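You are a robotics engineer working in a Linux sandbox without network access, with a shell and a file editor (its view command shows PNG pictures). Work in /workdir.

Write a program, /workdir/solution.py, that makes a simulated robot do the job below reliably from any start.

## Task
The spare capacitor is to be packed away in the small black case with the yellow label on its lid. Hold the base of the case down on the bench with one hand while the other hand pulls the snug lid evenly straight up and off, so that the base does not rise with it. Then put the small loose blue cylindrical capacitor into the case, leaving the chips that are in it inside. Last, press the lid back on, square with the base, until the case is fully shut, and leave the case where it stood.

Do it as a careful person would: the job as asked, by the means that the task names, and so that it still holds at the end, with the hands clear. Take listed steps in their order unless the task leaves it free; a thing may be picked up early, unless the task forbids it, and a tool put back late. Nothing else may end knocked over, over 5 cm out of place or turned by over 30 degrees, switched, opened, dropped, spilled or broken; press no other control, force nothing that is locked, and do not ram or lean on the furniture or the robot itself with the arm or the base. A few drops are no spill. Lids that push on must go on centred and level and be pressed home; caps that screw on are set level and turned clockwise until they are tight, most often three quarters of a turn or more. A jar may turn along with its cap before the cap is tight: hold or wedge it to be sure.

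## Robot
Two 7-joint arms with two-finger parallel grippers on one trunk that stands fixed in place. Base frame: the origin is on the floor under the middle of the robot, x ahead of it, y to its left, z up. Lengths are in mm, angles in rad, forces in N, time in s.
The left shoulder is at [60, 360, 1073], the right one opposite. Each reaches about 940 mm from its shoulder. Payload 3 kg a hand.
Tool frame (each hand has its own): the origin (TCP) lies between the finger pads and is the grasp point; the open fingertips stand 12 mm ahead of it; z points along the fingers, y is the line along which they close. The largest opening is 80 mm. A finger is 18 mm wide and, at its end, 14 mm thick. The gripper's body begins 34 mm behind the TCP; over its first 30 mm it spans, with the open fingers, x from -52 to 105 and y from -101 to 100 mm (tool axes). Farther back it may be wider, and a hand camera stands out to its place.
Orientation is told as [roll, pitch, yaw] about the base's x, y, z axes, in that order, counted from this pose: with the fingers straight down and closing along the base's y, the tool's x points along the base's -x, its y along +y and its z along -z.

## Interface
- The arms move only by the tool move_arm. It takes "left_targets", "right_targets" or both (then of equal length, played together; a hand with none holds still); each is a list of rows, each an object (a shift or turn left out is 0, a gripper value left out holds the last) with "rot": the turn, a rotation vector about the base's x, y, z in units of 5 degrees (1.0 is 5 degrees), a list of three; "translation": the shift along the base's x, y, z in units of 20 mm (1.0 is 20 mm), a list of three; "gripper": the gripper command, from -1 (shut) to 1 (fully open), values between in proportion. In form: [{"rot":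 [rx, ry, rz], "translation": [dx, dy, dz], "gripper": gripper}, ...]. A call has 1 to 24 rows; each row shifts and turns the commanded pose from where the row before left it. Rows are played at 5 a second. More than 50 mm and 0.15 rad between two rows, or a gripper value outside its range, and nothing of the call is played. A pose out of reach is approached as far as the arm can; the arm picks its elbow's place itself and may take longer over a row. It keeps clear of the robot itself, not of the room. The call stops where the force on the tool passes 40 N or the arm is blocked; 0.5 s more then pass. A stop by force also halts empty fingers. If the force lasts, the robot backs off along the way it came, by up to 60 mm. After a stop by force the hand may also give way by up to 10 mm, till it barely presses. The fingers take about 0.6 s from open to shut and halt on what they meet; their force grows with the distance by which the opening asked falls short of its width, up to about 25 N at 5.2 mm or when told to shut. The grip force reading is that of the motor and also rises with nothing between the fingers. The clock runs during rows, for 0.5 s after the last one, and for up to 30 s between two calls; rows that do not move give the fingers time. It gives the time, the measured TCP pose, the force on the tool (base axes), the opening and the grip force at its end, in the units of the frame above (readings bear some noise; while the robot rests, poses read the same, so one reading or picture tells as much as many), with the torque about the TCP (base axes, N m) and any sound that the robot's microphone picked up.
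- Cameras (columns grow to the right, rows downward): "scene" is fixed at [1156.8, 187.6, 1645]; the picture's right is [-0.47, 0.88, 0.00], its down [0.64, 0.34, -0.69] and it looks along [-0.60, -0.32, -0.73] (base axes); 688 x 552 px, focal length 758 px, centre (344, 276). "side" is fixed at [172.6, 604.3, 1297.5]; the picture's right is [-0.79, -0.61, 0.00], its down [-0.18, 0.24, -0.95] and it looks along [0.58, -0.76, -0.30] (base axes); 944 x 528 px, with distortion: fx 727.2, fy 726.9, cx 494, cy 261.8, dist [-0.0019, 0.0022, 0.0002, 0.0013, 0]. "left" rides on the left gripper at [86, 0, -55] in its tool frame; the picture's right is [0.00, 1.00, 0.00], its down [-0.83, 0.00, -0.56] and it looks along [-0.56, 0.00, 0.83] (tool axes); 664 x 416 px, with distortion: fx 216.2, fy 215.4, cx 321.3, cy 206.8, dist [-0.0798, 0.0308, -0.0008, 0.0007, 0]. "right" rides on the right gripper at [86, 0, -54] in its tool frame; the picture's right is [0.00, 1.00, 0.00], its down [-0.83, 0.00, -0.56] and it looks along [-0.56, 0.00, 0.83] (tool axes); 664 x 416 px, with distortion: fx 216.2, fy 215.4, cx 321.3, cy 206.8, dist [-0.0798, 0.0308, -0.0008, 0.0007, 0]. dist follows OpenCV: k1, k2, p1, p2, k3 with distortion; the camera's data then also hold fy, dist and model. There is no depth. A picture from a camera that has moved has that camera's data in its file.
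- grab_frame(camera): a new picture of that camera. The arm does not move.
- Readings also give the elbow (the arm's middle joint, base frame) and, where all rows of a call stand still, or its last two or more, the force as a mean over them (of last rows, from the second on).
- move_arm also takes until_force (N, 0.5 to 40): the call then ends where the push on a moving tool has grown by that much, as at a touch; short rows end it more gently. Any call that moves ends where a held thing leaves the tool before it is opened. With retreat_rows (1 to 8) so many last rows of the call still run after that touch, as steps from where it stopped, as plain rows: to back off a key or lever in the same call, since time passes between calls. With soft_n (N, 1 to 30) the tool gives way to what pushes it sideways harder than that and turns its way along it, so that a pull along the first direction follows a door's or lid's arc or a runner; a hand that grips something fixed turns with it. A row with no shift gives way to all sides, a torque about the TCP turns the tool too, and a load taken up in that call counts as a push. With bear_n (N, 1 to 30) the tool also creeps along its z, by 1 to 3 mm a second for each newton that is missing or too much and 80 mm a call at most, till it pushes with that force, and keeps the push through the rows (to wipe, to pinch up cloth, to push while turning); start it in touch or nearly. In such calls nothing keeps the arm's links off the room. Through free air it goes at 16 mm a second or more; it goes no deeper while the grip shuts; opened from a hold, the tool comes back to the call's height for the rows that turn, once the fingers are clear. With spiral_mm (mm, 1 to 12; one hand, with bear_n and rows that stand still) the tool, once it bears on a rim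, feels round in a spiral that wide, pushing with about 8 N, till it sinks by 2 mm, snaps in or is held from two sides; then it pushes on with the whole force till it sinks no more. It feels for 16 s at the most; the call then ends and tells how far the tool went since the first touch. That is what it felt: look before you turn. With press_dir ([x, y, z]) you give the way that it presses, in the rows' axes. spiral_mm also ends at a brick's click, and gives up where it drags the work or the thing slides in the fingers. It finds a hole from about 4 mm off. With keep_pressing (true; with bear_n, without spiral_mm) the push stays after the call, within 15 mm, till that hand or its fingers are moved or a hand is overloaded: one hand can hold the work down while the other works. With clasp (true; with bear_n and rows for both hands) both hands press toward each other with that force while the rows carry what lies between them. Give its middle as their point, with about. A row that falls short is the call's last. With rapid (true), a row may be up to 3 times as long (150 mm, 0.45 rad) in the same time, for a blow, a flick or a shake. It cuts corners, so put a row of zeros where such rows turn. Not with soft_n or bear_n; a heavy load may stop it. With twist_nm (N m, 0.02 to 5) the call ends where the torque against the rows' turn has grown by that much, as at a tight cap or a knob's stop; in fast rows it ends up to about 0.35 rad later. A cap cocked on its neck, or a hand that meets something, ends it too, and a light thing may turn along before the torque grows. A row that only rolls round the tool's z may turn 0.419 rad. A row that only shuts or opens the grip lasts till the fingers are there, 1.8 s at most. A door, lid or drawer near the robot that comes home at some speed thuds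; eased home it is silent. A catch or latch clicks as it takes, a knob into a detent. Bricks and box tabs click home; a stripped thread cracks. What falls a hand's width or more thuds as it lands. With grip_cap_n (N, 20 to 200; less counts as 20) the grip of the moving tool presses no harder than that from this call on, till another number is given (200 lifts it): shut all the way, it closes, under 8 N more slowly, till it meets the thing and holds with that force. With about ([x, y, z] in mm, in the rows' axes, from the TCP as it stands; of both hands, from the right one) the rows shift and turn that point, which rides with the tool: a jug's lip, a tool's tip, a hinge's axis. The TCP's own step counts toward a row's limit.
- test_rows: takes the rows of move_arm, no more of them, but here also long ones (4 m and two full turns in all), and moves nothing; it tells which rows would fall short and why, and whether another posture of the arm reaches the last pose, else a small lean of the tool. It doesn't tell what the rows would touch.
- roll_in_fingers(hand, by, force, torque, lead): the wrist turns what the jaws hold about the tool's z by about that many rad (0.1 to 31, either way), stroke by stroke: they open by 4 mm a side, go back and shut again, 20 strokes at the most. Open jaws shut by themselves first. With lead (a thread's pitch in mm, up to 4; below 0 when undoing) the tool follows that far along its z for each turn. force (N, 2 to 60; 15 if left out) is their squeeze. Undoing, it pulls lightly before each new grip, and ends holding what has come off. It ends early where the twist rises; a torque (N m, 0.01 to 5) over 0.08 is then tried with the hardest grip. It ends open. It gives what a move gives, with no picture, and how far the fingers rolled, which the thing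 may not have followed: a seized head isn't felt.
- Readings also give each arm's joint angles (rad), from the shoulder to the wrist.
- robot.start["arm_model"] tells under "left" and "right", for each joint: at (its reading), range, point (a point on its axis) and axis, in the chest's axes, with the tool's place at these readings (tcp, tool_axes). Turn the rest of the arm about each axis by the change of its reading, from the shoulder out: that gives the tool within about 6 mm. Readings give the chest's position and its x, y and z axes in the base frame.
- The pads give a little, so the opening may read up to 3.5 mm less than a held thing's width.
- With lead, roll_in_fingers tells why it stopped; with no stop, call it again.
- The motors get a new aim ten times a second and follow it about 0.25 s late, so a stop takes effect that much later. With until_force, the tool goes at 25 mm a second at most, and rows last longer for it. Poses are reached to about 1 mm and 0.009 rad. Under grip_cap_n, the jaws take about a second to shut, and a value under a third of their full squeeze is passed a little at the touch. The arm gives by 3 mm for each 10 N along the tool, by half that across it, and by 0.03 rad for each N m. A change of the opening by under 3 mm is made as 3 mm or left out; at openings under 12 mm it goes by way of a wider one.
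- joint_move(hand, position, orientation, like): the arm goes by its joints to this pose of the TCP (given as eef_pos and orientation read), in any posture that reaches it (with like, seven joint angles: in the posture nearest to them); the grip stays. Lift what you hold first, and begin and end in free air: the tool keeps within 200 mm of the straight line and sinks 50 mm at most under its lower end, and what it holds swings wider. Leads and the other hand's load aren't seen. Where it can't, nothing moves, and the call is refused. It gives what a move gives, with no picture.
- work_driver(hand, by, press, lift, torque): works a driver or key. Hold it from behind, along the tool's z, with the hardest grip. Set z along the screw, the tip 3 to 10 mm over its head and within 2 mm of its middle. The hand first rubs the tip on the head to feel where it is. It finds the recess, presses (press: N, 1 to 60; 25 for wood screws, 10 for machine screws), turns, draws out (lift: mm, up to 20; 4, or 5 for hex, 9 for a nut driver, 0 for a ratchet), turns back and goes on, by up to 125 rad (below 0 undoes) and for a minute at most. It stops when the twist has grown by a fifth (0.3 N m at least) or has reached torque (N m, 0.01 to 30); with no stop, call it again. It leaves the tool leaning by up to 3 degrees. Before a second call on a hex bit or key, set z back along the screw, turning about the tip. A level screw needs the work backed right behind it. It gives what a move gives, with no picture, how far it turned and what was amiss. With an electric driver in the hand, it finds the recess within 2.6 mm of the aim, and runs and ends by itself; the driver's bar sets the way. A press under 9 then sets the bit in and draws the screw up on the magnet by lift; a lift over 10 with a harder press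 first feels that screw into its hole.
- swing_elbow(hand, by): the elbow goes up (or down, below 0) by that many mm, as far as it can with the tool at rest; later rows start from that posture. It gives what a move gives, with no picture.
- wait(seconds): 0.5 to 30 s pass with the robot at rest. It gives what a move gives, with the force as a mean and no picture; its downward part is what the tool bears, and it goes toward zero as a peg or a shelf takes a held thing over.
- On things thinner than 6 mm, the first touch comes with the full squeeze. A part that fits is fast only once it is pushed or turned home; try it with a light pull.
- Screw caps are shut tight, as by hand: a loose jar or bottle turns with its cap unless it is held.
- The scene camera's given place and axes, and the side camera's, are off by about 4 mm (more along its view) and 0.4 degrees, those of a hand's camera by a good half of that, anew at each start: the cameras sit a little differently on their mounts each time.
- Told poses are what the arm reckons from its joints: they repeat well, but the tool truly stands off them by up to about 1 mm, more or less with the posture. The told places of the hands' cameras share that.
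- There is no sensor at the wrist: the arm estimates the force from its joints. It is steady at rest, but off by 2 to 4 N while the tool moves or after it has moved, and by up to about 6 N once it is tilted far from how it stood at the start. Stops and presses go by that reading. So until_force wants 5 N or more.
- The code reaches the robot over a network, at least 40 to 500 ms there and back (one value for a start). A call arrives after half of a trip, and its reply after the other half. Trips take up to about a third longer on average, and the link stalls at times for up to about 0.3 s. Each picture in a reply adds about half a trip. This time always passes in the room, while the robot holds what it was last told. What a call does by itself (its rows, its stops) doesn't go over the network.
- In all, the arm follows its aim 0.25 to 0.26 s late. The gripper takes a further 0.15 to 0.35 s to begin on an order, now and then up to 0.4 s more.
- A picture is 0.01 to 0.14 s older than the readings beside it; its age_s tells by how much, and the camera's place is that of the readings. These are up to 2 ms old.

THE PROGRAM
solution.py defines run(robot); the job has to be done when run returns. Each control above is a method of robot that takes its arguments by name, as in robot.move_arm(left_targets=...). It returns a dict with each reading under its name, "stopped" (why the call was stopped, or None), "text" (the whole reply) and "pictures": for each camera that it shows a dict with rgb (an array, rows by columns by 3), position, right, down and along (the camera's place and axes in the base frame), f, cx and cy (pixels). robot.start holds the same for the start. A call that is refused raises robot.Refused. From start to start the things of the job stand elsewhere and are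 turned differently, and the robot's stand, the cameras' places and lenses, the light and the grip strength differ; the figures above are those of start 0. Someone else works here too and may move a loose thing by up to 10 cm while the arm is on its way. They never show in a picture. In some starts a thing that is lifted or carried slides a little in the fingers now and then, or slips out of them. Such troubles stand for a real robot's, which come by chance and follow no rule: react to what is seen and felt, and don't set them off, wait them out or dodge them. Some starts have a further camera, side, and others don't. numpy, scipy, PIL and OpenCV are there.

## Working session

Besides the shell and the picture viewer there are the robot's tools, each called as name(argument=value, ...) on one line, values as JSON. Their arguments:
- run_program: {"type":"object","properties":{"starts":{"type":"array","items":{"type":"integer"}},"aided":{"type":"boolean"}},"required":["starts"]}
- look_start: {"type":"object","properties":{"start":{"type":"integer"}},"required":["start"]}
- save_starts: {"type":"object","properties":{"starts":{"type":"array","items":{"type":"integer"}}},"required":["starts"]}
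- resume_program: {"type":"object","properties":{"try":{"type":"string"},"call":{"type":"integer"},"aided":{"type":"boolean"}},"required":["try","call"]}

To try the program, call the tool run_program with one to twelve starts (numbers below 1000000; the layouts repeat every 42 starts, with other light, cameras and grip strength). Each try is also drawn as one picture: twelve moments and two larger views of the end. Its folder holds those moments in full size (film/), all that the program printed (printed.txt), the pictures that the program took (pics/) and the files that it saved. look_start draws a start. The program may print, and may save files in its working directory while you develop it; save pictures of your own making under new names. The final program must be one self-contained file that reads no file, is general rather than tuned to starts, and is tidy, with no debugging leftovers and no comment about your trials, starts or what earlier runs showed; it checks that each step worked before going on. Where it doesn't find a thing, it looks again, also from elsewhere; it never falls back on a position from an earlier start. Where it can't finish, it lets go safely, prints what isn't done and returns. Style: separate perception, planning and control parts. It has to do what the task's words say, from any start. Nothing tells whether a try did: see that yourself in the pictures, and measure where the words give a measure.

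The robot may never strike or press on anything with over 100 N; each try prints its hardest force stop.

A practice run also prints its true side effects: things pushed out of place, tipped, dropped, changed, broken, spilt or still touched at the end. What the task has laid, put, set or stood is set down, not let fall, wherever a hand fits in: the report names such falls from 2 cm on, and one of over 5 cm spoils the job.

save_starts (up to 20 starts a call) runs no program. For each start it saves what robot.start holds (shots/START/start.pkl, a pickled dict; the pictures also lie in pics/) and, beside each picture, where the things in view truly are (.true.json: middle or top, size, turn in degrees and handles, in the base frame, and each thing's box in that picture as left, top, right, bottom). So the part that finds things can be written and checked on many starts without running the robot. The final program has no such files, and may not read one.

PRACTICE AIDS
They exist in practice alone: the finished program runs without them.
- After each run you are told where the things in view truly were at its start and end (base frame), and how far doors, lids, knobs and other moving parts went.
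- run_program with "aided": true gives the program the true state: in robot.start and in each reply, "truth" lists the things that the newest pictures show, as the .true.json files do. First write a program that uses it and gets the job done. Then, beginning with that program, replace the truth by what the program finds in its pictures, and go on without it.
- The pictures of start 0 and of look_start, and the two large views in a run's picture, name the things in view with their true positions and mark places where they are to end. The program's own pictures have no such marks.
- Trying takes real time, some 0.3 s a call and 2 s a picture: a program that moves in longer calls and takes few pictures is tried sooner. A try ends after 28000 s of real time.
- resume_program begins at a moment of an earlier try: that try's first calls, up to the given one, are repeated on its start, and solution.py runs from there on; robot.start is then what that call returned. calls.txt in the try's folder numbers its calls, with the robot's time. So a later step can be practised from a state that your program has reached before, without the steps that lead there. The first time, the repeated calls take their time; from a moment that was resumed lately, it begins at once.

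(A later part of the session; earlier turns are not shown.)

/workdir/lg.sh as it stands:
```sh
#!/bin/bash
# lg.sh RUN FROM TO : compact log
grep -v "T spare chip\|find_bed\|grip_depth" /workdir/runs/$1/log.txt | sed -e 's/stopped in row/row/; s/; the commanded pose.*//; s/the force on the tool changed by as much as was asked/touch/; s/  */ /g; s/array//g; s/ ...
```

run_program(starts=[26,27,28,29,30,31,32,33], aided=true)

```text
start 26: the program ran to its end; ended at 168 s after 157 calls; force stops 0; side effects: none; picture: runs/020_start26/film.png
truly, at the start (base frame, mm): black chip case middle [828.0, 99.0, 870.0], turned 0.0 degrees; spare capacitor middle [822.0, -243.0, 855.0], turned 53.0 degrees; chip case lid middle [829.0, 99.0, 896.0], turned 0.0 degrees
truly, at the end (base frame, mm): black chip case middle [828.0, 96.0, 870.0], turned 0.0 degrees; chip case lid middle [828.0, 96.0, 896.0], turned 0.0 degrees; new relay middle [1036.0, -153.0, 863.0], turned -96.0 degrees; iron cord middle [1076.0, 146.0, 856.0]; new relay middle [1056.0, -155.0, 863.0], turned -96.0 degrees; pliers middle [1013.0, 342.0, 858.0], turned -70.0 degrees; control board middle [1065.0, -131.0, 869.0], turned -96.0 degrees; lacquer brush middle [1098.0, 28.0, 854.0], turned 2.0 degrees; flux brush middle [1098.0, 48.0, 854.0], turned 2.0 degrees; old relay middle [1044.0, -253.0, 861.0], turned 15.0 degrees; cover flap middle [1122.0, -141.0, 880.0], turned to -0.0 degrees (shut 0.0, open 110.0); small solder reel middle [1145.0, -15.0, 866.0], turned -90.0 degrees; old relay middle [1066.0, -251.0, 861.0], turned -135.0 degrees; preheater power key middle [1020.0, 450.0, 876.0], slid to -0.0 (shut 0.0, open 2.0); soldering iron middle [1201.0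, 235.0, 891.0], turned -90.0 degrees; silicone work mat middle [1118.0, -212.0, 857.0], turned -90.0 degrees
truly, parts that move: cover flap turns from 0 (shut) to 110 (open) degrees: -0 at the start, -0 to -0 on the way, -0 at the end; preheater dial turns from 0 (shut) to 240 (open) degrees: 0 at the start, 0 to 0 on the way, 0 at the end; preheater power key slides from 0 (shut) to 2 (open) mm: -0 at the start, -0 to -0 on the way, -0 at the end; key ring turns from -70 (shut) to 70 (open) degrees: -0 at the start, -0 to -0 on the way, -0 at the end
Trying again: the capacitor is no longer where it was.
Trying again: a move was cut short: emulated drop.
Trying again: the lid had to be pulled off anew.
The capacitor is in the case, and the case is shut where it stood.

start 27: the program ran to its end; ended at 190 s after 119 calls; force stops 0; side effects: none; picture: runs/020_start27/film.png
truly, at the start (base frame, mm): black chip case middle [828.0, 99.0, 870.0], turned 0.0 degrees; spare capacitor middle [838.0, -303.0, 855.0], turned 95.0 degrees
truly, at the end (base frame, mm): black chip case middle [827.0, 99.0, 870.0], turned 0.0 degrees; chip case lid middle [826.0, 99.0, 896.0], turned 0.0 degrees; new relay middle [1036.0, -153.0, 863.0], turned -96.0 degrees; iron cord middle [1076.0, 146.0, 856.0]; new relay middle [1056.0, -155.0, 863.0], turned -96.0 degrees; pliers middle [1013.0, 342.0, 858.0], turned -70.0 degrees; control board middle [1065.0, -131.0, 869.0], turned -96.0 degrees; lacquer brush middle [1098.0, 28.0, 854.0], turned 2.0 degrees; flux brush middle [1098.0, 48.0, 854.0], turned 2.0 degrees; old relay middle [1044.0, -253.0, 861.0], turned 15.0 degrees; cover flap middle [1122.0, -141.0, 880.0], turned to -0.0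 degrees (shut 0.0, open 110.0); small solder reel middle [1145.0, -15.0, 866.0], turned -90.0 degrees; old relay middle [1066.0, -251.0, 861.0], turned -135.0 degrees; preheater power key middle [1020.0, 450.0, 876.0], slid to -0.0 (shut 0.0, open 2.0); soldering iron middle [1201.0, 235.0, 891.0], turned -90.0 degrees; silicone work mat middle [1118.0, -212.0, 857.0], turned -90.0 degrees
truly, parts that move: cover flap turns from 0 (shut) to 110 (open) degrees: -0 at the start, -0 to -0 on the way, -0 at the end; preheater dial turns from 0 (shut) to 240 (open) degrees: 0 at the start, 0 to 0 on the way, 0 at the end; preheater power key slides from 0 (shut) to 2 (open) mm: -0 at the start, -0 to -0 on the way, -0 at the end
Trying again: a move was cut short: emulated drop.
The capacitor is in the case, and the case is shut where it stood.

start 28: the program ran to its end; ended at 278 s after 257 calls; force stops 0; side effects: none; picture: runs/020_start28/film.png
truly, at the start (base frame, mm): black chip case middle [779.0, 99.0, 870.0], turned 0.0 degrees; spare capacitor middle [678.0, -2.0, 855.0], turned -157.0 degrees; chip case lid middle [779.0, 99.0, 896.0], turned 0.0 degrees; pliers middle [963.0, 341.0, 858.0], turned -70.0 degrees
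truly, at the end (base frame, mm): black chip case middle [779.0, 98.0, 870.0], turned 0.0 degrees; spare capacitor middle [784.0, 97.0, 883.0], turned 178.0 degrees; chip case lid middle [779.0, 98.0, 896.0], turned 0.0 degrees; new relay middle [986.0, -153.0, 863.0], turned -96.0 degrees; iron cord middle [1026.0, 146.0, 856.0]; new relay middle [1006.0, -155.0, 863.0], turned -96.0 degrees; pliers middle [963.0, 341.0, 858.0], turned -70.0 degrees; control board middle [1015.0, -131.0, 869.0], turned -96.0 degrees; lacquer brush middle [1048.0, 28.0, 854.0], turned 2.0 degrees; flux brush middle [1048.0, 48.0, 854.0], turned 2.0 degrees; cover flap middle [1072.0, -142.0, 880.0], turned to -0.0 degrees (shut 0.0, open 110.0); small solder reel middle [1095.0, -15.0, 866.0], turned -90.0 degrees; preheater power key middle [971.0, 450.0, 876.0], slid to -0.0 (shut 0.0, open 2.0); soldering iron middle [1151.0, 235.0, 891.0], turned -90.0 degrees; silicone work mat middle [1068.0, -212.0, 857.0], turned -90.0 degrees; tip tinner tin middle [1130.0, -82.0, 871.0], turned -70.0 degrees
truly, parts that move: cover flap turns from 0 (shut) to 110 (open) degrees: -0 at the start, -0 to -0 on the way, -0 at the end; preheater dial turns from 0 (shut) to 240 (open) degrees: 0 at the start, 0 to 0 on the way, 0 at the end; preheater power key slides from 0 (shut) to 2 (open) mm: -0 at the start, -0 to -0 on the way, -0 at the end
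Trying again: a move was cut short: emulated drop.
Trying again: the lid had to be pulled off anew.
Trying again: the capacitor is no longer where it was.
Trying again: the lid is not seen in the fingers.
Trying again: the lid had to be pulled off anew.
Trying again: the lid is not seen in the fingers.
Trying again: the lid is not seen in the fingers.
Trying again: the lid had to be pulled off anew.
The capacitor is in the case, and the case is shut where it stood.

start 29: the program ran to its end; ended at 277 s after 185 calls; force stops 0; side effects: none; picture: runs/020_start29/film.png
truly, at the start (base frame, mm): black chip case middle [779.0, 99.0, 870.0], turned 0.0 degrees; spare capacitor middle [730.0, -18.0, 855.0], turned -41.0 degrees; chip case lid middle [779.0, 99.0, 896.0], turned 0.0 degrees
truly, at the end (base frame, mm): black chip case middle [778.0, 100.0, 870.0], turned 0.0 degrees; spare capacitor middle [785.0, 99.0, 883.0], turned -172.0 degrees; chip case lid middle [778.0, 100.0, 896.0], turned 0.0 degrees; new relay middle [986.0, -153.0, 863.0], turned -96.0 degrees; new relay middle [1006.0, -155.0, 863.0], turned -96.0 degrees; iron cord middle [1026.0, 146.0, 856.0]; control board middle [1015.0, -131.0, 869.0], turned -96.0 degrees; pliers middle [963.0, 341.0, 858.0], turned -70.0 degrees; lacquer brush middle [1048.0, 28.0, 854.0], turned 2.0 degrees; flux brush middle [1048.0, 48.0, 854.0], turned 2.0 degrees; cover flap middle [1072.0, -142.0, 880.0], turned to -0.0 degrees (shut 0.0, open 110.0); small solder reel middle [1095.0, -15.0, 866.0], turned -90.0 degrees; preheater power key middle [971.0, 450.0, 876.0], slid to -0.0 (shut 0.0, open 2.0); silicone work mat middle [1068.0, -212.0, 857.0], turned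 -90.0 degrees; tip tinner tin middle [1130.0, -82.0, 871.0], turned -70.0 degrees; soldering iron middle [1151.0, 235.0, 891.0], turned -90.0 degrees
truly, parts that move: cover flap turns from 0 (shut) to 110 (open) degrees: -0 at the start, -0 to -0 on the way, -0 at the end; preheater dial turns from 0 (shut) to 240 (open) degrees: 0 at the start, 0 to 0 on the way, 0 at the end; preheater power key slides from 0 (shut) to 2 (open) mm: -0 at the start, -0 to -0 on the way, -0 at the end
Trying again: the lid had to be pulled off anew.
Trying again: the lid did not snap shut.
Trying again: the lid had to be pulled off anew.
The capacitor is in the case, and the case is shut where it stood.

start 30: the program ran to its end; ended at 250 s after 211 calls; force stops 0; side effects: none; picture: runs/020_start30/film.png
truly, at the start (base frame, mm): black chip case middle [779.0, 149.0, 870.0], turned 0.0 degrees; spare capacitor middle [740.0, -31.0, 855.0], turned 25.0 degrees; chip case lid middle [779.0, 149.0, 896.0], turned 0.0 degrees
truly, at the end (base frame, mm): black chip case middle [778.0, 149.0, 870.0], turned 0.0 degrees; chip case lid middle [778.0, 149.0, 896.0], turned 0.0 degrees; new relay middle [986.0, -103.0, 863.0], turned -96.0 degrees; new relay middle [1006.0, -105.0, 863.0], turned -96.0 degrees; iron cord middle [1026.0, 196.0, 856.0]; control board middle [1015.0, -81.0, 869.0], turned -96.0 degrees; pliers middle [963.0, 391.0, 858.0], turned -70.0 degrees; lacquer brush middle [1048.0, 78.0, 854.0], turned 2.0 degrees; flux brush middle [1048.0, 98.0, 854.0], turned 2.0 degrees; cover flap middle [1072.0, -92.0, 880.0], turned to -0.0 degrees (shut 0.0, open 110.0); old relay middle [994.0, -204.0, 861.0], turned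 15.0 degrees; small solder reel middle [1095.0, 35.0, 866.0], turned -90.0 degrees; old relay middle [1016.0, -202.0, 861.0], turned -135.0 degrees; preheater power key middle [971.0, 500.0, 876.0], slid to -0.0 (shut 0.0, open 2.0); silicone work mat middle [1068.0, -162.0, 857.0], turned -90.0 degrees; tip tinner tin middle [1130.0, -32.0, 871.0], turned -70.0 degrees
truly, parts that move: cover flap turns from 0 (shut) to 110 (open) degrees: -0 at the start, -0 to -0 on the way, -0 at the end; preheater power key slides from 0 (shut) to 2 (open) mm: -0 at the start, -0 to -0 on the way, -0 at the end; preheater dial turns from 0 (shut) to 240 (open) degrees: 0 at the start, 0 to 0 on the way, 0 at the end
Trying again: the lid did not snap shut.
Trying again: the lid had to be pulled off anew.
Trying again: the lid is not seen in the fingers.
Trying again: the lid had to be pulled off anew.
The capacitor is in the case, and the case is shut where it stood.

start 31: the program ran to its end; ended at 224 s after 181 calls; force stops 0; side effects: none; picture: runs/020_start31/film.png
truly, at the start (base frame, mm): black chip case middle [779.0, 99.0, 870.0], turned 0.0 degrees; spare capacitor middle [696.0, 84.0, 855.0], turned -81.0 degrees; chip case lid middle [779.0, 99.0, 896.0], turned 0.0 degrees; new relay middle [986.0, -153.0, 863.0], turned -96.0 degrees; new relay middle [1006.0, -155.0, 863.0], turned -96.0 degrees; old relay middle [994.0, -254.0, 861.0], turned 15.0 degrees; control board middle [1015.0, -131.0, 869.0], turned -96.0 degrees
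truly, at the end (base frame, mm): black chip case middle [778.0, 98.0, 870.0], turned 0.0 degrees; chip case lid middle [778.0, 98.0, 896.0], turned 0.0 degrees; new relay middle [986.0, -153.0, 863.0], turned -96.0 degrees; iron cord middle [1026.0, 146.0, 856.0]; new relay middle [1006.0, -155.0, 863.0], turned -96.0 degrees; lacquer brush middle [1048.0, 28.0, 854.0], turned 2.0 degrees; control board middle [1015.0, -131.0, 869.0], turned -96.0 degrees; pliers middle [963.0, 341.0, 858.0], turned -70.0 degrees; flux brush middle [1048.0, 48.0, 854.0], turned 2.0 degrees; cover flap middle [1072.0, -142.0, 880.0], turned to -0.0 degrees (shut 0.0, open 110.0); small solder reel middle [1095.0, -15.0, 866.0], turned -90.0 degrees; old relay middle [994.0, -254.0, 861.0], turned 15.0 degrees; old relay middle [1016.0, -252.0, 861.0], turned -135.0 degrees; preheater power key middle [971.0, 450.0, 876.0], slid to -0.0 (shut 0.0, open 2.0); tip tinner tin middle [1130.0, -82.0, 871.0], turned -70.0 degrees; silicone work mat middle [1068.0, -212.0, 857.0], turned -90.0 degrees
truly, parts that move: cover flap turns from 0 (shut) to 110 (open) degrees: -0 at the start, -0 to -0 on the way, -0 at the end; preheater power key slides from 0 (shut) to 2 (open) mm: -0 at the start, -0 to -0 on the way, -0 at the end; preheater dial turns from 0 (shut) to 240 (open) degrees: 0 at the start, 0 to 0 on the way, 0 at the end
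Trying again: emulated placing.
Trying again: the capacitor has to be taken another way.
Trying again: the capacitor stood on end.
The capacitor is in the case, and the case is shut where it stood.

start 32: the program ran to its end; ended at 318 s after 355 calls; force stops 0; side effects: none; picture: runs/020_start32/film.png
truly, at the start (base frame, mm): black chip case middle [779.0, 99.0, 870.0], turned 0.0 degrees; spare capacitor middle [664.0, -154.0, 855.0], turned -120.0 degrees; chip case lid middle [779.0, 99.0, 896.0], turned 0.0 degrees
truly, at the end (base frame, mm): black chip case middle [779.0, 99.0, 870.0], turned 0.0 degrees; spare capacitor middle [664.0, -154.0, 855.0], turned -120.0 degrees; chip case lid middle [779.0, 270.0, 856.0], turned 0.0 degrees; spare chip middle [779.0, 78.0, 880.0], turned 5.0 degrees; pliers middle [963.0, 341.0, 858.0], turned -70.0 degrees; spare chip middle [779.0, 120.0, 880.0], turned -4.0 degrees; preheater dial middle [961.0, 494.0, 874.0], turned to 0.0 degrees (shut 0.0, open 240.0); new relay middle [986.0, -153.0, 863.0], turned -96.0 degrees; control board middle [1015.0, -131.0, 869.0], turned -96.0 degrees; iron cord middle [1026.0, 146.0, 856.0]; old relay middle [994.0, -254.0, 861.0], turned 15.0 degrees; old relay middle [1016.0, -252.0, 861.0], turned -135.0 degrees; board preheater middle [1050.0, 540.0, 875.0], turned -90.0 degrees; glass dish middle [1120.0, 345.0, 857.0], turned -90.0 degrees; cover flap middle [1072.0, -142.0, 880.0], turned to -0.0 degrees (shut 0.0, open 110.0); lacquer brush middle [1048.0, 28.0, 854.0], turned 2.0 degrees
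truly, parts that move: cover flap turns from 0 (shut) to 110 (open) degrees: -0 at the start, -0 to -0 on the way, -0 at the end; preheater dial turns from 0 (shut) to 240 (open) degrees: 0 at the start, 0 to 0 on the way, 0 at the end; preheater power key slides from 0 (shut) to 2 (open) mm: -0 at the start, -0 to -0 on the way, -0 at the end
Trying again: no hand can get at the capacitor.
Trying again: the capacitor is not to be seen.
Trying again: no hand can get at the capacitor.
Trying again: the capacitor is not to be seen.
Trying again: no hand can get at the capacitor.
Trying again: the capacitor is not to be seen.
Trying again: no hand can get at the capacitor.
Trying again: the capacitor is not to be seen.
Trying again: no hand can get at the capacitor.
Trying again: the capacitor is not to be seen.
Trying again: no hand can get at the capacitor.
Not done: putting the capacitor into the case; pressing the lid back on; leaving the case where it stood (the capacitor is not to be seen).

start 33: the program ran to its end; ended at 154 s after 135 calls; force stops 0; side effects: none; picture: runs/020_start33/film.png
truly, at the start (base frame, mm): black chip case middle [729.0, 99.0, 870.0], turned 0.0 degrees; spare capacitor middle [637.0, -40.0, 855.0], turned 4.0 degrees; chip case lid middle [729.0, 99.0, 896.0], turned 0.0 degrees; new relay middle [936.0, -153.0, 863.0], turned -96.0 degrees; old relay middle [944.0, -254.0, 861.0], turned 15.0 degrees; new relay middle [956.0, -155.0, 863.0], turned -96.0 degrees; old relay middle [966.0, -252.0, 861.0], turned -135.0 degrees; control board middle [965.0, -131.0, 869.0], turned -96.0 degrees; cover flap middle [1022.0, -142.0, 880.0], turned to -0.0 degrees (shut 0.0, open 110.0)
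truly, at the end (base frame, mm): black chip case middle [727.0, 98.0, 870.0], turned 0.0 degrees; chip case lid middle [727.0, 98.0, 896.0], turned 0.0 degrees; new relay middle [936.0, -153.0, 863.0], turned -96.0 degrees; new relay middle [956.0, -155.0, 863.0], turned -96.0 degrees; iron cord middle [976.0, 146.0, 856.0]; control board middle [965.0, -131.0, 869.0], turned -96.0 degrees; pliers middle [913.0, 341.0, 858.0], turned -70.0 degrees; lacquer brush middle [998.0, 28.0, 854.0], turned 2.0 degrees; flux brush middle [998.0, 48.0, 854.0], turned 2.0 degrees; cover flap middle [1022.0, -142.0, 880.0], turned to -0.0 degrees (shut 0.0, open 110.0); old relay middle [944.0, -254.0, 861.0], turned 15.0 degrees; small solder reel middle [1045.0, -15.0, 866.0], turned -90.0 degrees; old relay middle [966.0, -252.0, 861.0], turned -135.0 degrees; preheater power key middle [921.0, 450.0, 876.0], slid to -0.0 (shut 0.0, open 2.0); silicone work mat middle [1018.0, -212.0, 857.0], turned -90.0 degrees; tip tinner tin middle [1080.0, -82.0, 871.0], turned -70.0 degrees
truly, parts that move: cover flap turns from 0 (shut) to 110 (open) degrees: -0 at the start, -0 to -0 on the way, -0 at the end; preheater power key slides from 0 (shut) to 2 (open) mm: -0 at the start, -0 to -0 on the way, -0 at the end; preheater dial turns from 0 (shut) to 240 (open) degrees: 0 at the start, 0 to 0 on the way, 0 at the end
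Trying again: emulated standing.
The capacitor is in the case, and the case is shut where it stood.
```

```bash
cd /workdir; for s in 26 27 28 29 30 31 32 33; do head -1 runs/020_start$s/log.txt; done; n=$(./lg.sh 020_start28 1 400 | grep -n "not seen in the fingers" | head -1 | cut -d: -f1); ./lg.sh 020_start28 $((n-16)) $((n+6)) 150;  ./lg.sh 020_start28 1 400 | grep "find_held\|##"
```

```text
## Trying emulation {'lid_back': 3.5}
## Trying emulation {'can': 30}
## Trying emulation {'lid_out': 3.5, 'noside': 1}
## Trying emulation {'offset': [4, 0, 0], 'noside': 1}
## Trying emulation {'offset': [0, 7, 0]}
## Trying emulation {'place': (0, -62, 0)}
## Trying emulation {'lefty': 1}
## Trying emulation {'upright': 1}
 #108 t138 travel<watch_base | R [774.5, 10.2, 896.7] Fz-1.2 o17.0 g0.0
 ~ find_base [774.25 96.36 849.97] rot [-0. 0. 0.26] [0.9 0.87 0.5 ]
 ~ lies_in_case True
 #112 t140 travel<carry_lid | L [775.5, 210.9, 920.5] Fz0.9 o57.0 g36.0
 T chip case lid [776. 212. 911. 0. 0.]
 ~ find_held_lid [773.22 210.19 909.81] rot [ 0.13 -0.26 0.22] change [-0.01 0.47 -0.11] [0.77 0.75 0.15]
 #116 t142 travel<carry_lid | L [776.5, 212.0, 920.5] Fz0.5 o57.0 g35.7
 ~ find_base [774.04 96.35 849.73] rot [-0. 0. 0.29] [1. 0.7 0.5]
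 #120 t144 travel<carry_lid | L [776.5, 96.4, 920.0] Fz0.6 o57.0 g36.1
 T chip case lid [776. 97. 910. 0. 1.]
 ~ find_held_lid None 'NoneType' object has no attribute 'apply'
 #124 t146 settle<set_lid_down | L [776.7, 90.4, 912.0] Fz1.8 o57.0 g36.1
 T chip case lid [777. 92. 902. 0. 6.]
 #125 t148 grip<open | L [776.7, 90.3, 912.1] Fz1.8 o80.0 g0.0
 T chip case lid [777. 93. 896. 0. 0.]
 #126 t150 travel<withdraw | L [776.1, 150.2, 1011.9] Fz0.2 o80.0 g0.0
## Trying again: the lid is not seen in the fingers.
 ~ find_loose_lid [774.69 90.77 894.73] rot [ 0.29 -0.72 -0.27] [0.84 0.67 0.06]
 ~ find_base [773.93 96.32 849.84] rot [-0. 0. 0.06] [0.8 0.76 0.64]
 #130 t152 grip<open | R [774.4, 10.5, 896.4] Fz-1.2 o80.0 g0.1
 #131 t155 travel<withdraw | R [774.5, -50.0, 996.6] Fz-1.2 o80.0 g0.0
 ~ find_case [774.42 95.42 847.45] rot [-0. 0. 0.13] [0.8 0.76 0.36]
 #135 t156 travel<hop | L [774.2, 157.6, 1003.5] Fz0.7 o80.0 g0.0 | R [744.6, -50.5, 972.9] Fz-0.4 o80.0 g0.2
## Trying emulation {'lid_out': 3.5, 'noside': 1}
## Trying again: a move was cut short: emulated drop.
## Trying again: the lid had to be pulled off anew.
 ~ find_held_lid [773.2 273.92 877.42] rot [ 0.12 -0.3 0.16] change [-1.57 0.81 -0.27] [0.89 0.83 0. ]
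## Trying again: the capacitor is no longer where it was.
 ~ find_held_lid [773.22 210.19 909.81] rot [ 0.13 -0.26 0.22] change [-0.01 0.47 -0.11] [0.77 0.75 0.15]
 ~ find_held_lid None 'NoneType' object has no attribute 'apply'
## Trying again: the lid is not seen in the fingers.
## Trying again: the lid had to be pulled off anew.
 ~ find_held_lid None 'NoneType' object has no attribute 'apply'
## Trying again: the lid is not seen in the fingers.
 ~ find_held_lid None 'NoneType' object has no attribute 'apply'
## Trying again: the lid is not seen in the fingers.
## Trying again: the lid had to be pulled off anew.
 ~ find_held_lid [769.51 96.08 911.45] rot [ 0.41 -0.14 -0.94] change [-1.55 0.13 -0.19] [0.78 0.54 0.4 ]
## The capacitor is in the case, and the case is shut where it stood.
```

```bash
cd /workdir && for s in 26 28 29 30; do echo == $s; ./lg.sh 020_start$s 1 400 130 | grep "##\|heard\|T black\|confirm\|find_case\|find_loose" | cut -c1-120; done
```

```text
== 26
## Trying emulation {'lid_back': 3.5}
 T black chip case [828. 99. 870. 0. 0.]
 ~ find_case [828.97 98.05 849.22] rot [-0. 0. 0.13] [1. 0.98 0.98 0.96]
 ~ confirm [828.97 98.05 849.22] -> [828.32 98.38 849.48] rot [-0. 0. 0.03] [1. 0.99 0.83 0.2 ]
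 ~ confirm [828.32 98.38 850.08] -> [827.88 98.11 850.07] rot [-0. 0. -0.] [1. 0.91]
 T black chip case [815. 91. 870. 0. 0.]
 #30 t38 lift<pull_lid | L [815.4, 91.8, 910.6] Fz0.7 o57.0 g35.0 TEXT: heard: pop
 T black chip case [817. 91. 870. 0. 0.]
## Trying again: the capacitor is no longer where it was.
## Trying again: a move was cut short: emulated drop.
 ~ find_loose_lid [815.31 89.98 897.08] rot [-0.08 -0.15 -0.46] [1. 0.88 0.61 0.38]
 ~ find_case [815.41 93.02 851.2 ] rot [-0. 0. -0.09] [1. 0.98 0.8 0.36]
 ~ confirm [815.41 93.02 851.2 ] -> [815.92 93.47 850.62] rot [-0. 0. -0.01] [1. 0.98 0.89 0.3 ]
 #112 t122 lift<grip_case | L [815.3, 95.0, 926.3] Fz-0.6 o23.8 g0.1 TEXT: heard: snap
 ~ confirm [815.92 93.47 851.32] -> [816.03 93.16 851.29] rot [-0. 0. -0.09] [1. 0.64]
 T black chip case [815. 91. 870. 0. 0.]
 #129 t144 lift<pull_lid | L [814.4, 95.0, 913.7] Fz0.6 o57.0 g35.3 TEXT: heard: pop
## Trying again: the lid had to be pulled off anew.
 #148 t159 lift<press_lid | L [814.5, 96.0, 906.6] Fz12.6 o57.0 g34.9 TEXT: heard: snap
 T black chip case [813. 92. 870. 0. 0.]
 T black chip case [828. 97. 870. 0. 0.]
## The capacitor is in the case, and the case is shut where it stood.
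== 28
## Trying emulation {'lid_out': 3.5, 'noside': 1}
 T black chip case [779. 99. 870. 0. 0.]
 ~ find_case [779.16 96.07 847.37] rot [ 0. 0. -0.15] [1. 0.96 0.83]
 ~ confirm [779.16 96.07 847.37] -> [777.63 97.8 848.7 ] rot [ 0. 0. -0.09] [1. 0.99 0.39]
 ~ confirm [777.63 97.8 849.72] -> [777.79 97.8 849.6 ] rot [ 0. -0. -0.11] [1. 0.95]
 #27 t33 lift<pull_lid | L [777.2, 99.9, 910.1] Fz1.6 o57.0 g35.9 TEXT: heard: pop
## Trying again: a move was cut short: emulated drop.
 ~ find_loose_lid [777.75 99.3 896.51] rot [ 0.14 -0.01 -0.06] [1. 1. 0.52]
 ~ find_loose_lid [777.72 99.3 896.5 ] rot [ 0.18 -0.09 -0.07] [1. 1. 0.52]
 ~ find_case [776.34 96. 851.46] rot [0. 0. 0.35] [1. 0.94 0.53]
 ~ confirm [776.34 96. 851.46] -> [776.39 96.24 851.04] rot [0. 0. 0.28] [1. 0.95 0.48]
 #55 t60 lift<grip_case | L [776.7, 98.2, 925.7] Fz2.8 o24.2 g0.0 TEXT: heard: snap
 ~ confirm [776.39 96.24 851.18] -> [776.25 97.58 851.18] rot [0. 0. 0.32] [0.73 0.71]
 T black chip case [775. 98. 870. 0. 0.]
 #69 t78 lift<pull_lid | L [775.7, 99.3, 910.9] Fz-0.5 o57.0 g36.0 TEXT: heard: pop
 T black chip case [777. 99. 870. 0. 0.]
 T black chip case [776. 97. 870. 0. 0.]
## Trying again: the lid had to be pulled off anew.
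## Trying again: the capacitor is no longer where it was.
## Trying again: the lid is not seen in the fingers.
 ~ find_loose_lid [774.69 90.77 894.73] rot [ 0.29 -0.72 -0.27] [0.84 0.67 0.06]
 ~ find_case [774.42 95.42 847.45] rot [-0. 0. 0.13] [0.8 0.76 0.36]
 ~ confirm [774.42 95.42 847.45] -> [775.11 99.41 846.87] rot [-0. 0. 0.32] [0.86 0.75 0.46]
 ~ confirm [775.11 99.41 849.86] -> [774.28 98.2 849.73] rot [-0. 0. 0.14] [0.7 0.7]
## Trying again: the lid had to be pulled off anew.
## Trying again: the lid is not seen in the fingers.
 ~ find_loose_lid [771.05 89.07 897.35] rot [ 1.64 -0.25 -1.61] [0.98 0.78 0.03]
 T black chip case [773. 97. 870. -1. 0.]
## Trying again: the lid is not seen in the fingers.
 ~ find_loose_lid [771.39 98.11 898.65] rot [ 1.42 -0.27 -1.07] [1. 0.62 0.03]
 ~ find_case [771.69 97.18 849.93] rot [-0. 0. -1.14] [1. 1. 0.41]
 ~ confirm [771.69 97.18 849.93] -> [771.6 97.49 850.05] rot [-0. 0. -1.17] [0.99 0.99 0.45]
 #219 t239 lift<grip_case | L [772.1, 99.6, 925.6] Fz2.0 o24.0 g0.0 TEXT: heard: snap
 ~ confirm [771.6 97.49 851.18] -> [771.87 97.27 851.14] rot [-0. 0. -1.15] [1. 0.85]
 #233 t257 lift<pull_lid | L [771.1, 99.2, 911.9] Fz1.1 o57.0 g35.9 TEXT: heard: pop
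## Trying again: the lid had to be pulled off anew.
 #249 t271 lift<press_lid | L [773.6, 98.9, 906.3] Fz12.7 o57.0 g36.2 TEXT: heard: snap
 T black chip case [779. 98. 871. 0. 0.]
## The capacitor is in the case, and the case is shut where it stood.
== 29
## Trying emulation {'offset': [4, 0, 0], 'noside': 1}
 T black chip case [779. 99. 870. 0. 0.]
 ~ find_case [776.8 98.76 849.18] rot [-0. -0. -0.1] [1. 1. 0.98]
 ~ confirm [776.8 98.76 849.18] -> [777.06 97.88 850.25] rot [-0. -0. 0.07] [1. 0.99 0.99]
 ~ confirm [777.06 97.88 849.2 ] -> [777.3 98.18 849.29] rot [-0. 0. 0.18] [1. 0.96]
 #27 t43 lift<pull_lid | L [776.7, 99.7, 909.5] Fz-2.2 o57.0 g32.1 TEXT: heard: pop
 T black chip case [779. 99. 876. 0. 1.]
 T black chip case [779. 97. 870. 0. 0.]
 ~ find_loose_lid [778.13 96.52 896.23] rot [0.02 0.03 1.71] [1. 0.98 0.94]
 ~ find_loose_lid [778.14 96.47 896.24] rot [0.05 0.02 1.7 ] [1. 1. 0.94]
 ~ find_case [777.55 95.36 850.9 ] rot [-0. -0. 0.84] [1. 0.94 0.72]
 ~ confirm [777.55 95.36 850.9 ] -> [777.31 95.86 850.87] rot [-0. -0. 0.9] [1. 1. 0.94]
 #53 t79 lift<grip_case | L [776.5, 98.7, 924.6] Fz-1.8 o24.1 g0.1 TEXT: heard: snap
 ~ confirm [777.31 95.86 850.32] -> [778.13 95.72 850.33] rot [-0. -0. 0.88] [0.99 0.63]
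 #67 t102 lift<pull_lid | L [777.7, 97.3, 910.5] Fz-3.0 o57.0 g32.1 TEXT: heard: pop
## Trying again: the lid had to be pulled off anew.
## Trying again: the lid did not snap shut.
 ~ find_loose_lid [781.01 96.45 895.34] rot [-0.73 -0.01 -0.19] [0.97 0.96 0.82]
 ~ find_case [778.14 96.19 848.9 ] rot [0. 0. 2.52] [0.68 0.66 0.39]
 ~ confirm [778.14 96.19 848.9 ] -> [775.78 95.65 849.24] rot [0. 0. 0.91] [0.75 0.69 0.64]
 ~ confirm [775.78 95.65 849.16] -> [776.43 95.44 849.18] rot [0. 0. 0.43] [0.72 0.51]
 T black chip case [777. 97. 870. -1. 0.]
## Trying again: the lid had to be pulled off anew.
 #177 t267 lift<press_lid | L [777.0, 97.5, 905.8] Fz11.3 o57.0 g32.1 TEXT: heard: snap
 T black chip case [778. 100. 870. 0. 0.]
## The capacitor is in the case, and the case is shut where it stood.
== 30
## Trying emulation {'offset': [0, 7, 0]}
 T black chip case [779. 149. 870. 0. 0.]
 ~ find_case [778.07 147.71 847.94] rot [0. 0. 0.05] [1. 1. 1. 0.9]
 ~ confirm [778.07 147.71 847.94] -> [777.15 148.81 850.06] rot [-0. 0. 0.05] [1. 0.99 0.99 0.79]
 ~ confirm [777.15 148.81 849.88] -> [777.27 148.81 849.9 ] rot [0. 0. 0.03] [1. 0.93]
 T black chip case [777. 149. 870. 0. 0.]
 #30 t39 lift<pull_lid | L [776.7, 150.7, 909.6] Fz-1.7 o57.1 g40.4 TEXT: heard: pop
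 T black chip case [779. 149. 870. 0. 0.]
 T black chip case [777. 149. 870. 0. 0.]
## Trying again: the lid did not snap shut.
 ~ find_loose_lid [775.41 155.28 895.66] rot [ 0.03 -0.2 0.09] [1. 1. 0.92 0.47]
 ~ find_case [775.23 148.93 852.75] rot [ 0. -0. -0.02] [0.79 0.76 0.76 0.76]
 ~ confirm [775.23 148.93 852.75] -> [774.99 146.78 853.97] rot [ 0. -0. 0.08] [0.79 0.79 0.76 0.73]
 ~ confirm [774.99 146.78 849.78] -> [775.7 147.15 850.02] rot [ 0. -0. -0.] [0.66 0.61]
## Trying again: the lid had to be pulled off anew.
## Trying again: the lid is not seen in the fingers.
 ~ find_loose_lid [774.01 151.56 894.09] rot [-2.24 0.47 0.34] [0.96 0.88 0.24 0.12]
 ~ find_case [774.48 146.7 851.54] rot [ 0. -0. -0.53] [0.97 0.92 0.88 0.74]
 ~ confirm [774.48 146.7 851.54] -> [773.96 146.18 852.15] rot [ 0. -0. -0.75] [0.89 0.89 0.83 0.78]
 ~ confirm [773.96 146.18 849.82] -> [774.97 147.85 849.96] rot [ 0. -0. -0.63] [0.68 0.64]
 T black chip case [775. 149. 870. -1. 0.]
 T black chip case [777. 149. 870. -1. 0.]
## Trying again: the lid had to be pulled off anew.
 T black chip case [775. 148. 870. -1. 0.]
 #202 t241 lift<press_lid | L [775.4, 147.1, 906.6] Fz14.7 o57.1 g39.5 TEXT: heard: snap
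 T black chip case [778. 149. 871. 0. 0.]
## The capacitor is in the case, and the case is shut where it stood.
```

```bash
cd /workdir && sed -n 20,50p runs/020_start29/log.txt | sed 's/  */ /g' | cut -c1-190; head -60 runs/020_start29/calls.txt | sed -n 25,36p | cut -c1-250
```

```text
 #20 t33 settle<hold_base | R [777.7, 52.4, 875.1] F[3.5, -2.3, 2.6] o79.9 g0.1
 #21 t35 grip<hold_base | R [777.7, 52.2, 875.2] F[3.0, -2.2, 2.5] o56.6 g32.1
 #22 t36 lift<pull_lid | R [777.8, 52.2, 875.1] F[2.1, -2.4, 5.8] o56.6 g32.0
 #23 t38 lift<pull_lid | R [777.9, 52.3, 875.1] F[0.4, -3.0, 10.3] o56.6 g32.6
 #24 t39 lift<pull_lid | R [777.9, 52.2, 875.0] F[1.6, -1.3, 13.4] o56.6 g32.2
 #25 t40 lift<pull_lid | R [778.2, 52.3, 875.0] F[-2.2, -3.7, 18.0] o56.6 g31.6
 #26 t42 lift<pull_lid | L [777.8, 100.2, 905.4] F[3.9, -0.4, -5.5] o57.0 g31.7
 #27 t43 lift<pull_lid | L [776.7, 99.7, 909.5] F[-0.7, 0.6, -2.2] o57.0 g32.1 TEXT: heard: pop
 T chip case lid [777. 98. 900. 0. 0.]
 #28 t45 pull_lid<open_case | L [777.6, 100.7, 919.6] F[-1.7, -0.6, -2.5] o0.0 g24.6 STOP: stopped in row 3 (left hand): the held thing left the tool; the commanded pose is now the measured 
 T chip case lid [780. 99. 897. 1. 0.]
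 #29 t47 lift<pull_lid | R [779.2, 52.4, 882.3] F[2.1, -3.8, -4.7] o56.6 g31.7
 T black chip case [779. 99. 876. 0. 1.]
 T chip case lid [780. 99. 903. 1. 1.]
 #30 t48 grip<open | R [779.3, 52.2, 885.0] F[2.0, -1.3, 4.7] o79.5 g0.0
 T black chip case [779. 97. 870. 0. 0.]
 T chip case lid [779. 97. 897. 1. 0.]
 #31 t50 travel<release_base | R [777.1, 12.5, 894.6] F[2.3, -2.2, 3.9] o79.5 g0.0
 #32 t52 grip<open | L [777.6, 100.3, 919.4] F[0.0, 1.9, -1.9] o79.9 g0.0
 #33 t54 travel<withdraw | L [777.6, 160.9, 1019.3] F[0.1, 0.8, -2.4] o79.9 g0.2
 ~ find_loose_lid [778.13 96.52 896.23] rot [0.02 0.03 1.71] [1. 0.98 0.94]
 ~ find_base [778.39 96.04 849.28] rot [-0. 0. 0.23] [1. 1. 0.66]
 ~ find_loose_lid [778.14 96.47 896.24] rot [0.05 0.02 1.7 ] [1. 1. 0.94]
 ~ find_base [778.39 96.04 849.26] rot [-0. 0. 0.23] [1. 1. 0.66]
 #40 t62 travel<withdraw | R [777.5, -47.6, 994.6] F[3.3, -1.9, 3.4] o79.5 g0.0
 ~ find_case [777.55 95.36 850.9 ] rot [-0. -0. 0.84] [1. 0.94 0.72]
 #44 t66 travel<hop | L [776.8, 157.2, 1006.7] F[-1.7, 0.5, -2.1] o79.9 g0.1 | R [749.6, -51.6, 976.9] F[3.3, -1.3, 6.9] o79.5 g0.0
 ~ confirm [777.55 95.36 850.9 ] -> [777.31 95.86 850.87] rot [-0. -0. 0.9] [1. 1. 0.94]
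 ~ find_capacitors [(array([733.2 , -23.49]), 315, 0)]
 #48 t70 grip<grip_case | L [776.8, 157.1, 1006.7] F[-1.6, 0.6, -2.3] o24.1 g0.2
 #49 t72 travel<grip_case | L [777.9, 98.0, 935.0] F[-3.7, 1.5, -1.8] o24.1 g0.0 | R [763.5, -14.9, 912.6] F[2.3, -2.6, 5.7] o79.5 g0.0
25 40.2 s move_arm
26 41.8 s move_arm
27 43.3 s move_arm
28 45.4 s move_arm
29 46.7 s move_arm
30 48.3 s move_arm
31 50.0 s move_arm
32 51.7 s move_arm
33 54.1 s move_arm
34 54.5 s grab_frame
35 55.2 s grab_frame
36 55.8 s grab_frame
```

View /workdir/runs/020_start29/film.png

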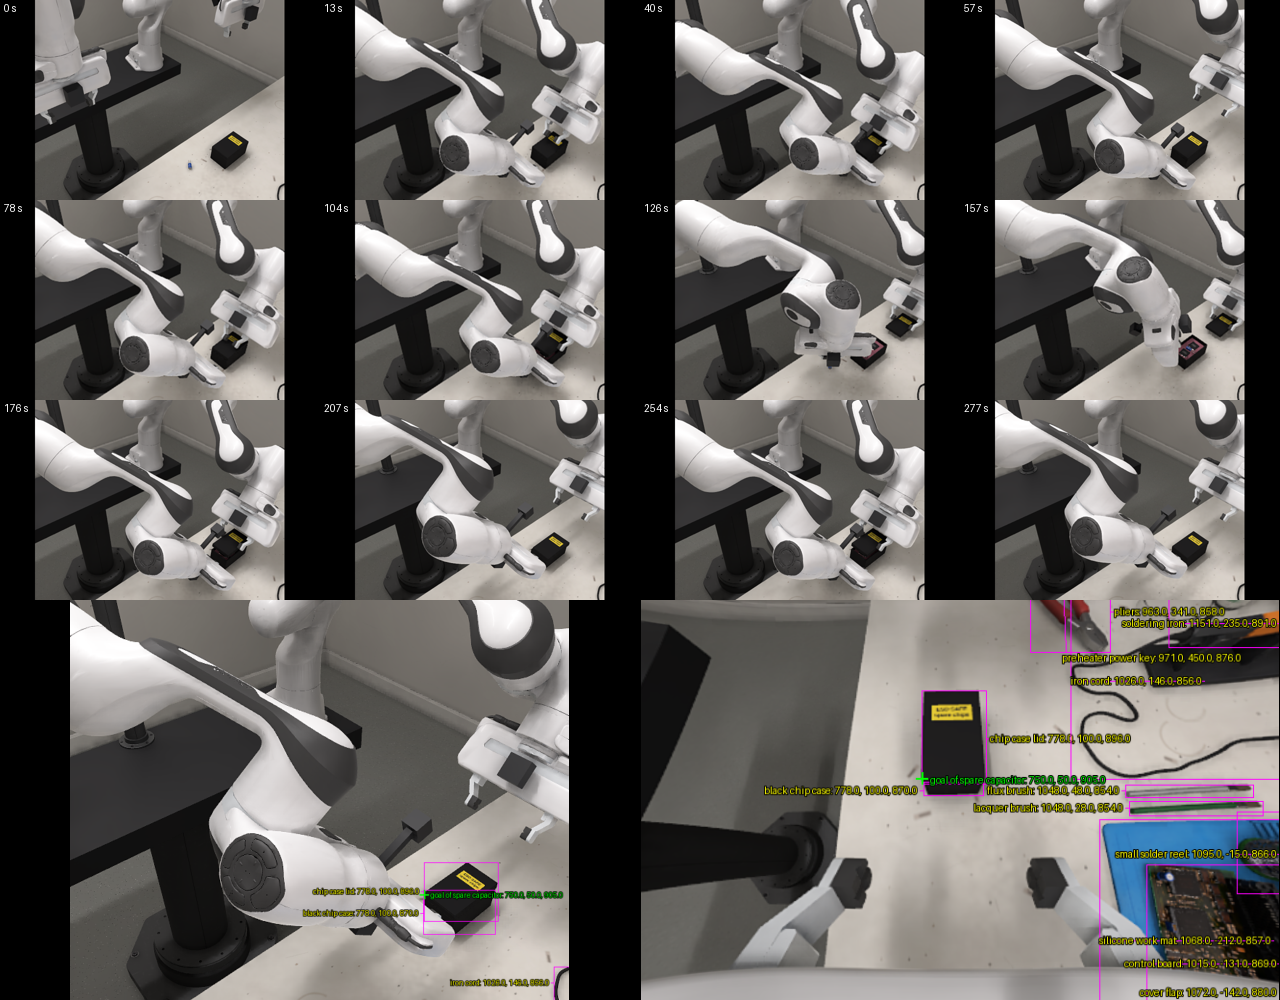

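```bash
cd /workdir && n=$(./lg.sh 020_start31 1 400 | grep -n "emulated placing" | head -1 | cut -d: -f1); ./lg.sh 020_start31 $((n-6)) $((n+62)) 140 | grep -v "travel<hop"; n=$(./lg.sh 020_start33 1 400 | grep -n "upright emul" | head -1 | cut -d: -f1); ./lg.sh 020_start33 $n $((n+18)) 140
```

```text
 T spare capacitor [778. 40. 866. -94. 47.]
 #57 t73 settle<lay_capacitor | R [777.9, 34.9, 867.5] Fz2.4 o9.2 g19.1 STOP: row 4 (right hand): touch
 T spare capacitor [779. 40. 864. -94. 47.]
 #58 t75 grip<lay_capacitor | R [777.9, 35.0, 867.5] Fz0.4 o17.2 g0.0
 T spare capacitor [779. 41. 864. -97. 46.]
 #59 t77 lift<lay_capacitor | R [777.1, 34.7, 928.0] Fz-0.1 o17.2 g0.1
## Trying again: emulated placing.
 #62 t86 travel<watch_base | R [777.8, 13.6, 896.1] Fz1.5 o17.2 g0.0
 ~ find_base [778.25 100.67 850.16] rot [-0. 0. -0.05] [0.99 0.99 0.75 0.08]
 ~ lies_in_case False
 ~ find_capacitors [(([778.52, 35.82]), 84, 1)]
 #71 test every row is in reach
 #74 t97 grip<take_capacitor | R [778.1, 32.0, 954.6] Fz1.2 o24.2 g0.1
 ~ find_again (([778.94, 39.48]), 269, '', np.float64(-2.0), '')
## Trying again: the capacitor has to be taken another way.
 #76 t100 travel<carry_lid | L [778.7, 293.3, 886.1] Fz-0.5 o57.2 g33.0
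 T chip case lid [779. 292. 876. 0. 0.]
 ~ find_held_lid [778.66 291.79 876.16] rot [ 0.49 -0.14 -0.19] change [ 0.16 0.23 -0.02] [0.71 0.62 0.53 0.09]
 #83 t110 travel<watch_base | R [778.4, 15.0, 896.3] Fz-0.3 o24.2 g0.0
 ~ find_base [778.19 100.8 850.17] rot [-0. -0. -0.03] [0.99 0.99 0.7 0.18]
 #88 t113 grip<open | R [778.4, 15.1, 896.3] Fz-0.1 o79.9 g0.1
 #89 t114 travel<hold_base | R [778.6, 19.7, 885.7] Fz0.8 o79.9 g0.2
 #90 t116 settle<hold_base | R [777.9, 55.2, 876.6] Fz0.4 o79.9 g0.1
 #91 t118 settle<hold_base | R [777.9, 55.0, 876.7] Fz0.7 o79.9 g0.1
 #92 t120 grip<hold_base | R [778.6, 54.8, 876.5] Fz1.5 o56.5 g32.6
 #93 t122 settle<slide_case | R [777.7, 70.2, 876.7] Fz0.0 o56.5 g33.3
 T black chip case [778. 116. 870. 0. 0.]
 #94 t123 settle<slide_case | R [779.0, 70.7, 876.7] Fz-0.6 o56.5 g33.2
 #95 t124 grip<open | R [779.1, 70.8, 875.3] Fz1.0 o79.6 g0.1
 #96 t125 travel<release_base | R [778.2, 30.6, 897.0] Fz1.4 o79.6 g0.0
 ~ find_base [779.06 117.07 850.19] rot [-0. -0. 0.05] [1. 1. 0.75 0.15]
 #101 test every row is in reach
 #104 t135 grip<take_capacitor | R [778.9, 38.4, 955.3] Fz0.8 o24.2 g0.1
 ~ find_again (([779.14, 38.95]), 266, '', np.float64(-3.0), '')
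 #106 t139 settle<take_capacitor | R [778.2, 38.2, 906.8] Fz0.2 o24.2 g0.1
 #107 t140 settle<take_capacitor | R [779.3, 38.0, 906.9] Fz0.7 o24.2 g0.0
 ~ find_again (([779.45, 42.87]), 265, '', np.float64(-3.0), '')
 #109 t143 settle<take_capacitor | R [779.6, 41.7, 878.4] Fz0.9 o24.2 g0.1
 ~ find_again (([779.6 , 40.08]), 0, 'UP', np.float64(0.2), '')
 #111 t144 settle<tip_capacitor | R [779.2, 38.8, 877.5] Fz-0.4 o24.2 g0.0
 #112 t148 tip_capacitor<take_capacitor | R [797.1, 37.9, 877.7] Fz0.8 o24.2 g0.1
 T spare capacitor [780. 46. 855. -97. 11.]
 #113 t149 lift<tip_capacitor | R [797.1, 38.1, 897.1] Fz0.0 o24.2 g0.1 TEXT: right hand out of reach, approached as far as the arm can: row
## Trying again: the capacitor stood on end.
 #117 t159 travel<watch_base | R [778.7, 30.9, 895.9] Fz1.9 o24.2 g0.1
 ~ find_base [779.14 117.01 850.2 ] rot [-0. -0. 0.11] [1. 1. 0.7 0.16]
 ~ lies_in_case False
 ~ find_capacitors [(([778.67, 39.21]), 264, -1)]
 #126 test every row is in reach
 #129 t170 grip<take_capacitor | R [778.9, 39.4, 955.9] Fz-0.6 o24.2 g0.1
 ~ find_again (([779.41, 39.11]), 85, '', np.float64(2.0), '')
 #131 t174 settle<take_capacitor | R [779.7, 38.4, 906.8] Fz1.0 o24.2 g0.0
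 ~ find_again (([779.4 , 39.37]), 84, '', np.float64(3.0), '')
 #133 t177 settle<take_capacitor | R [779.2, 38.3, 878.1] Fz0.5 o24.2 g0.0
 #134 t178 settle<take_capacitor | R [779.0, 38.5, 880.0] Fz-0.4 o24.2 g0.1
 #135 t179 settle<take_capacitor | R [779.6, 38.5, 878.9] Fz0.9 o24.2 g0.0
## upright emulation: leads -1.9987759269539285 [0.71 0.03 0.71]
## lowest 826.4279966058587 845.5198796978954
 #57 t70 travel<take_capacitor | R [651.6, -40.3, 905.9] Fz-1.0 o8.8 g20.4 TEXT: right hand out of reach, approached as far as the arm can: 
 T spare capacitor [642. -41. 908. 9. 83.]
 #58 t72 settle<take_capacitor | R [650.8, -40.7, 904.2] Fz2.2 o8.8 g20.1 TEXT: right hand out of reach, approached as far as the arm can: r
 T spare capacitor [641. -41. 906. 7. 83.]
 #59 t72 settle<take_capacitor | R [649.0, -41.4, 900.5] Fz-1.5 o8.8 g19.7 TEXT: right hand out of reach, approached as far as the arm can: 
 T spare capacitor [639. -42. 902. 6. 84.]
 #60 t73 settle<take_capacitor | R [649.1, -41.4, 898.4] Fz-1.0 o8.8 g20.0 TEXT: right hand out of reach, approached as far as the arm can: 
 T spare capacitor [639. -42. 900. 6. 84.]
 #61 t74 settle<take_capacitor | R [648.6, -42.5, 896.3] Fz-0.7 o8.8 g20.4 TEXT: right hand out of reach, approached as far as the arm can: 
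 T spare capacitor [638. -43. 898. 6. 84.]
 #62 t75 grip<take_capacitor | R [648.7, -42.5, 896.3] Fz-0.5 o19.8 g0.1
 T spare capacitor [ 698. -28. 855. -160. 169.]
 #63 t78 lift<take_capacitor | R [645.8, -43.3, 934.3] Fz-2.8 o19.8 g0.0 TEXT: right hand out of reach, approached as far as the arm can: ro
## Trying again: emulated standing.
 #64 t84 travel<hop | R [687.4, -33.9, 969.9] Fz-1.5 o19.8 g0.1
 #65 t89 travel<hop | R [725.2, -25.9, 974.0] Fz-1.9 o19.8 g0.0
 #66 t91 travel<watch_base | R [726.7, 12.1, 896.3] Fz-1.4 o19.8 g0.0
```

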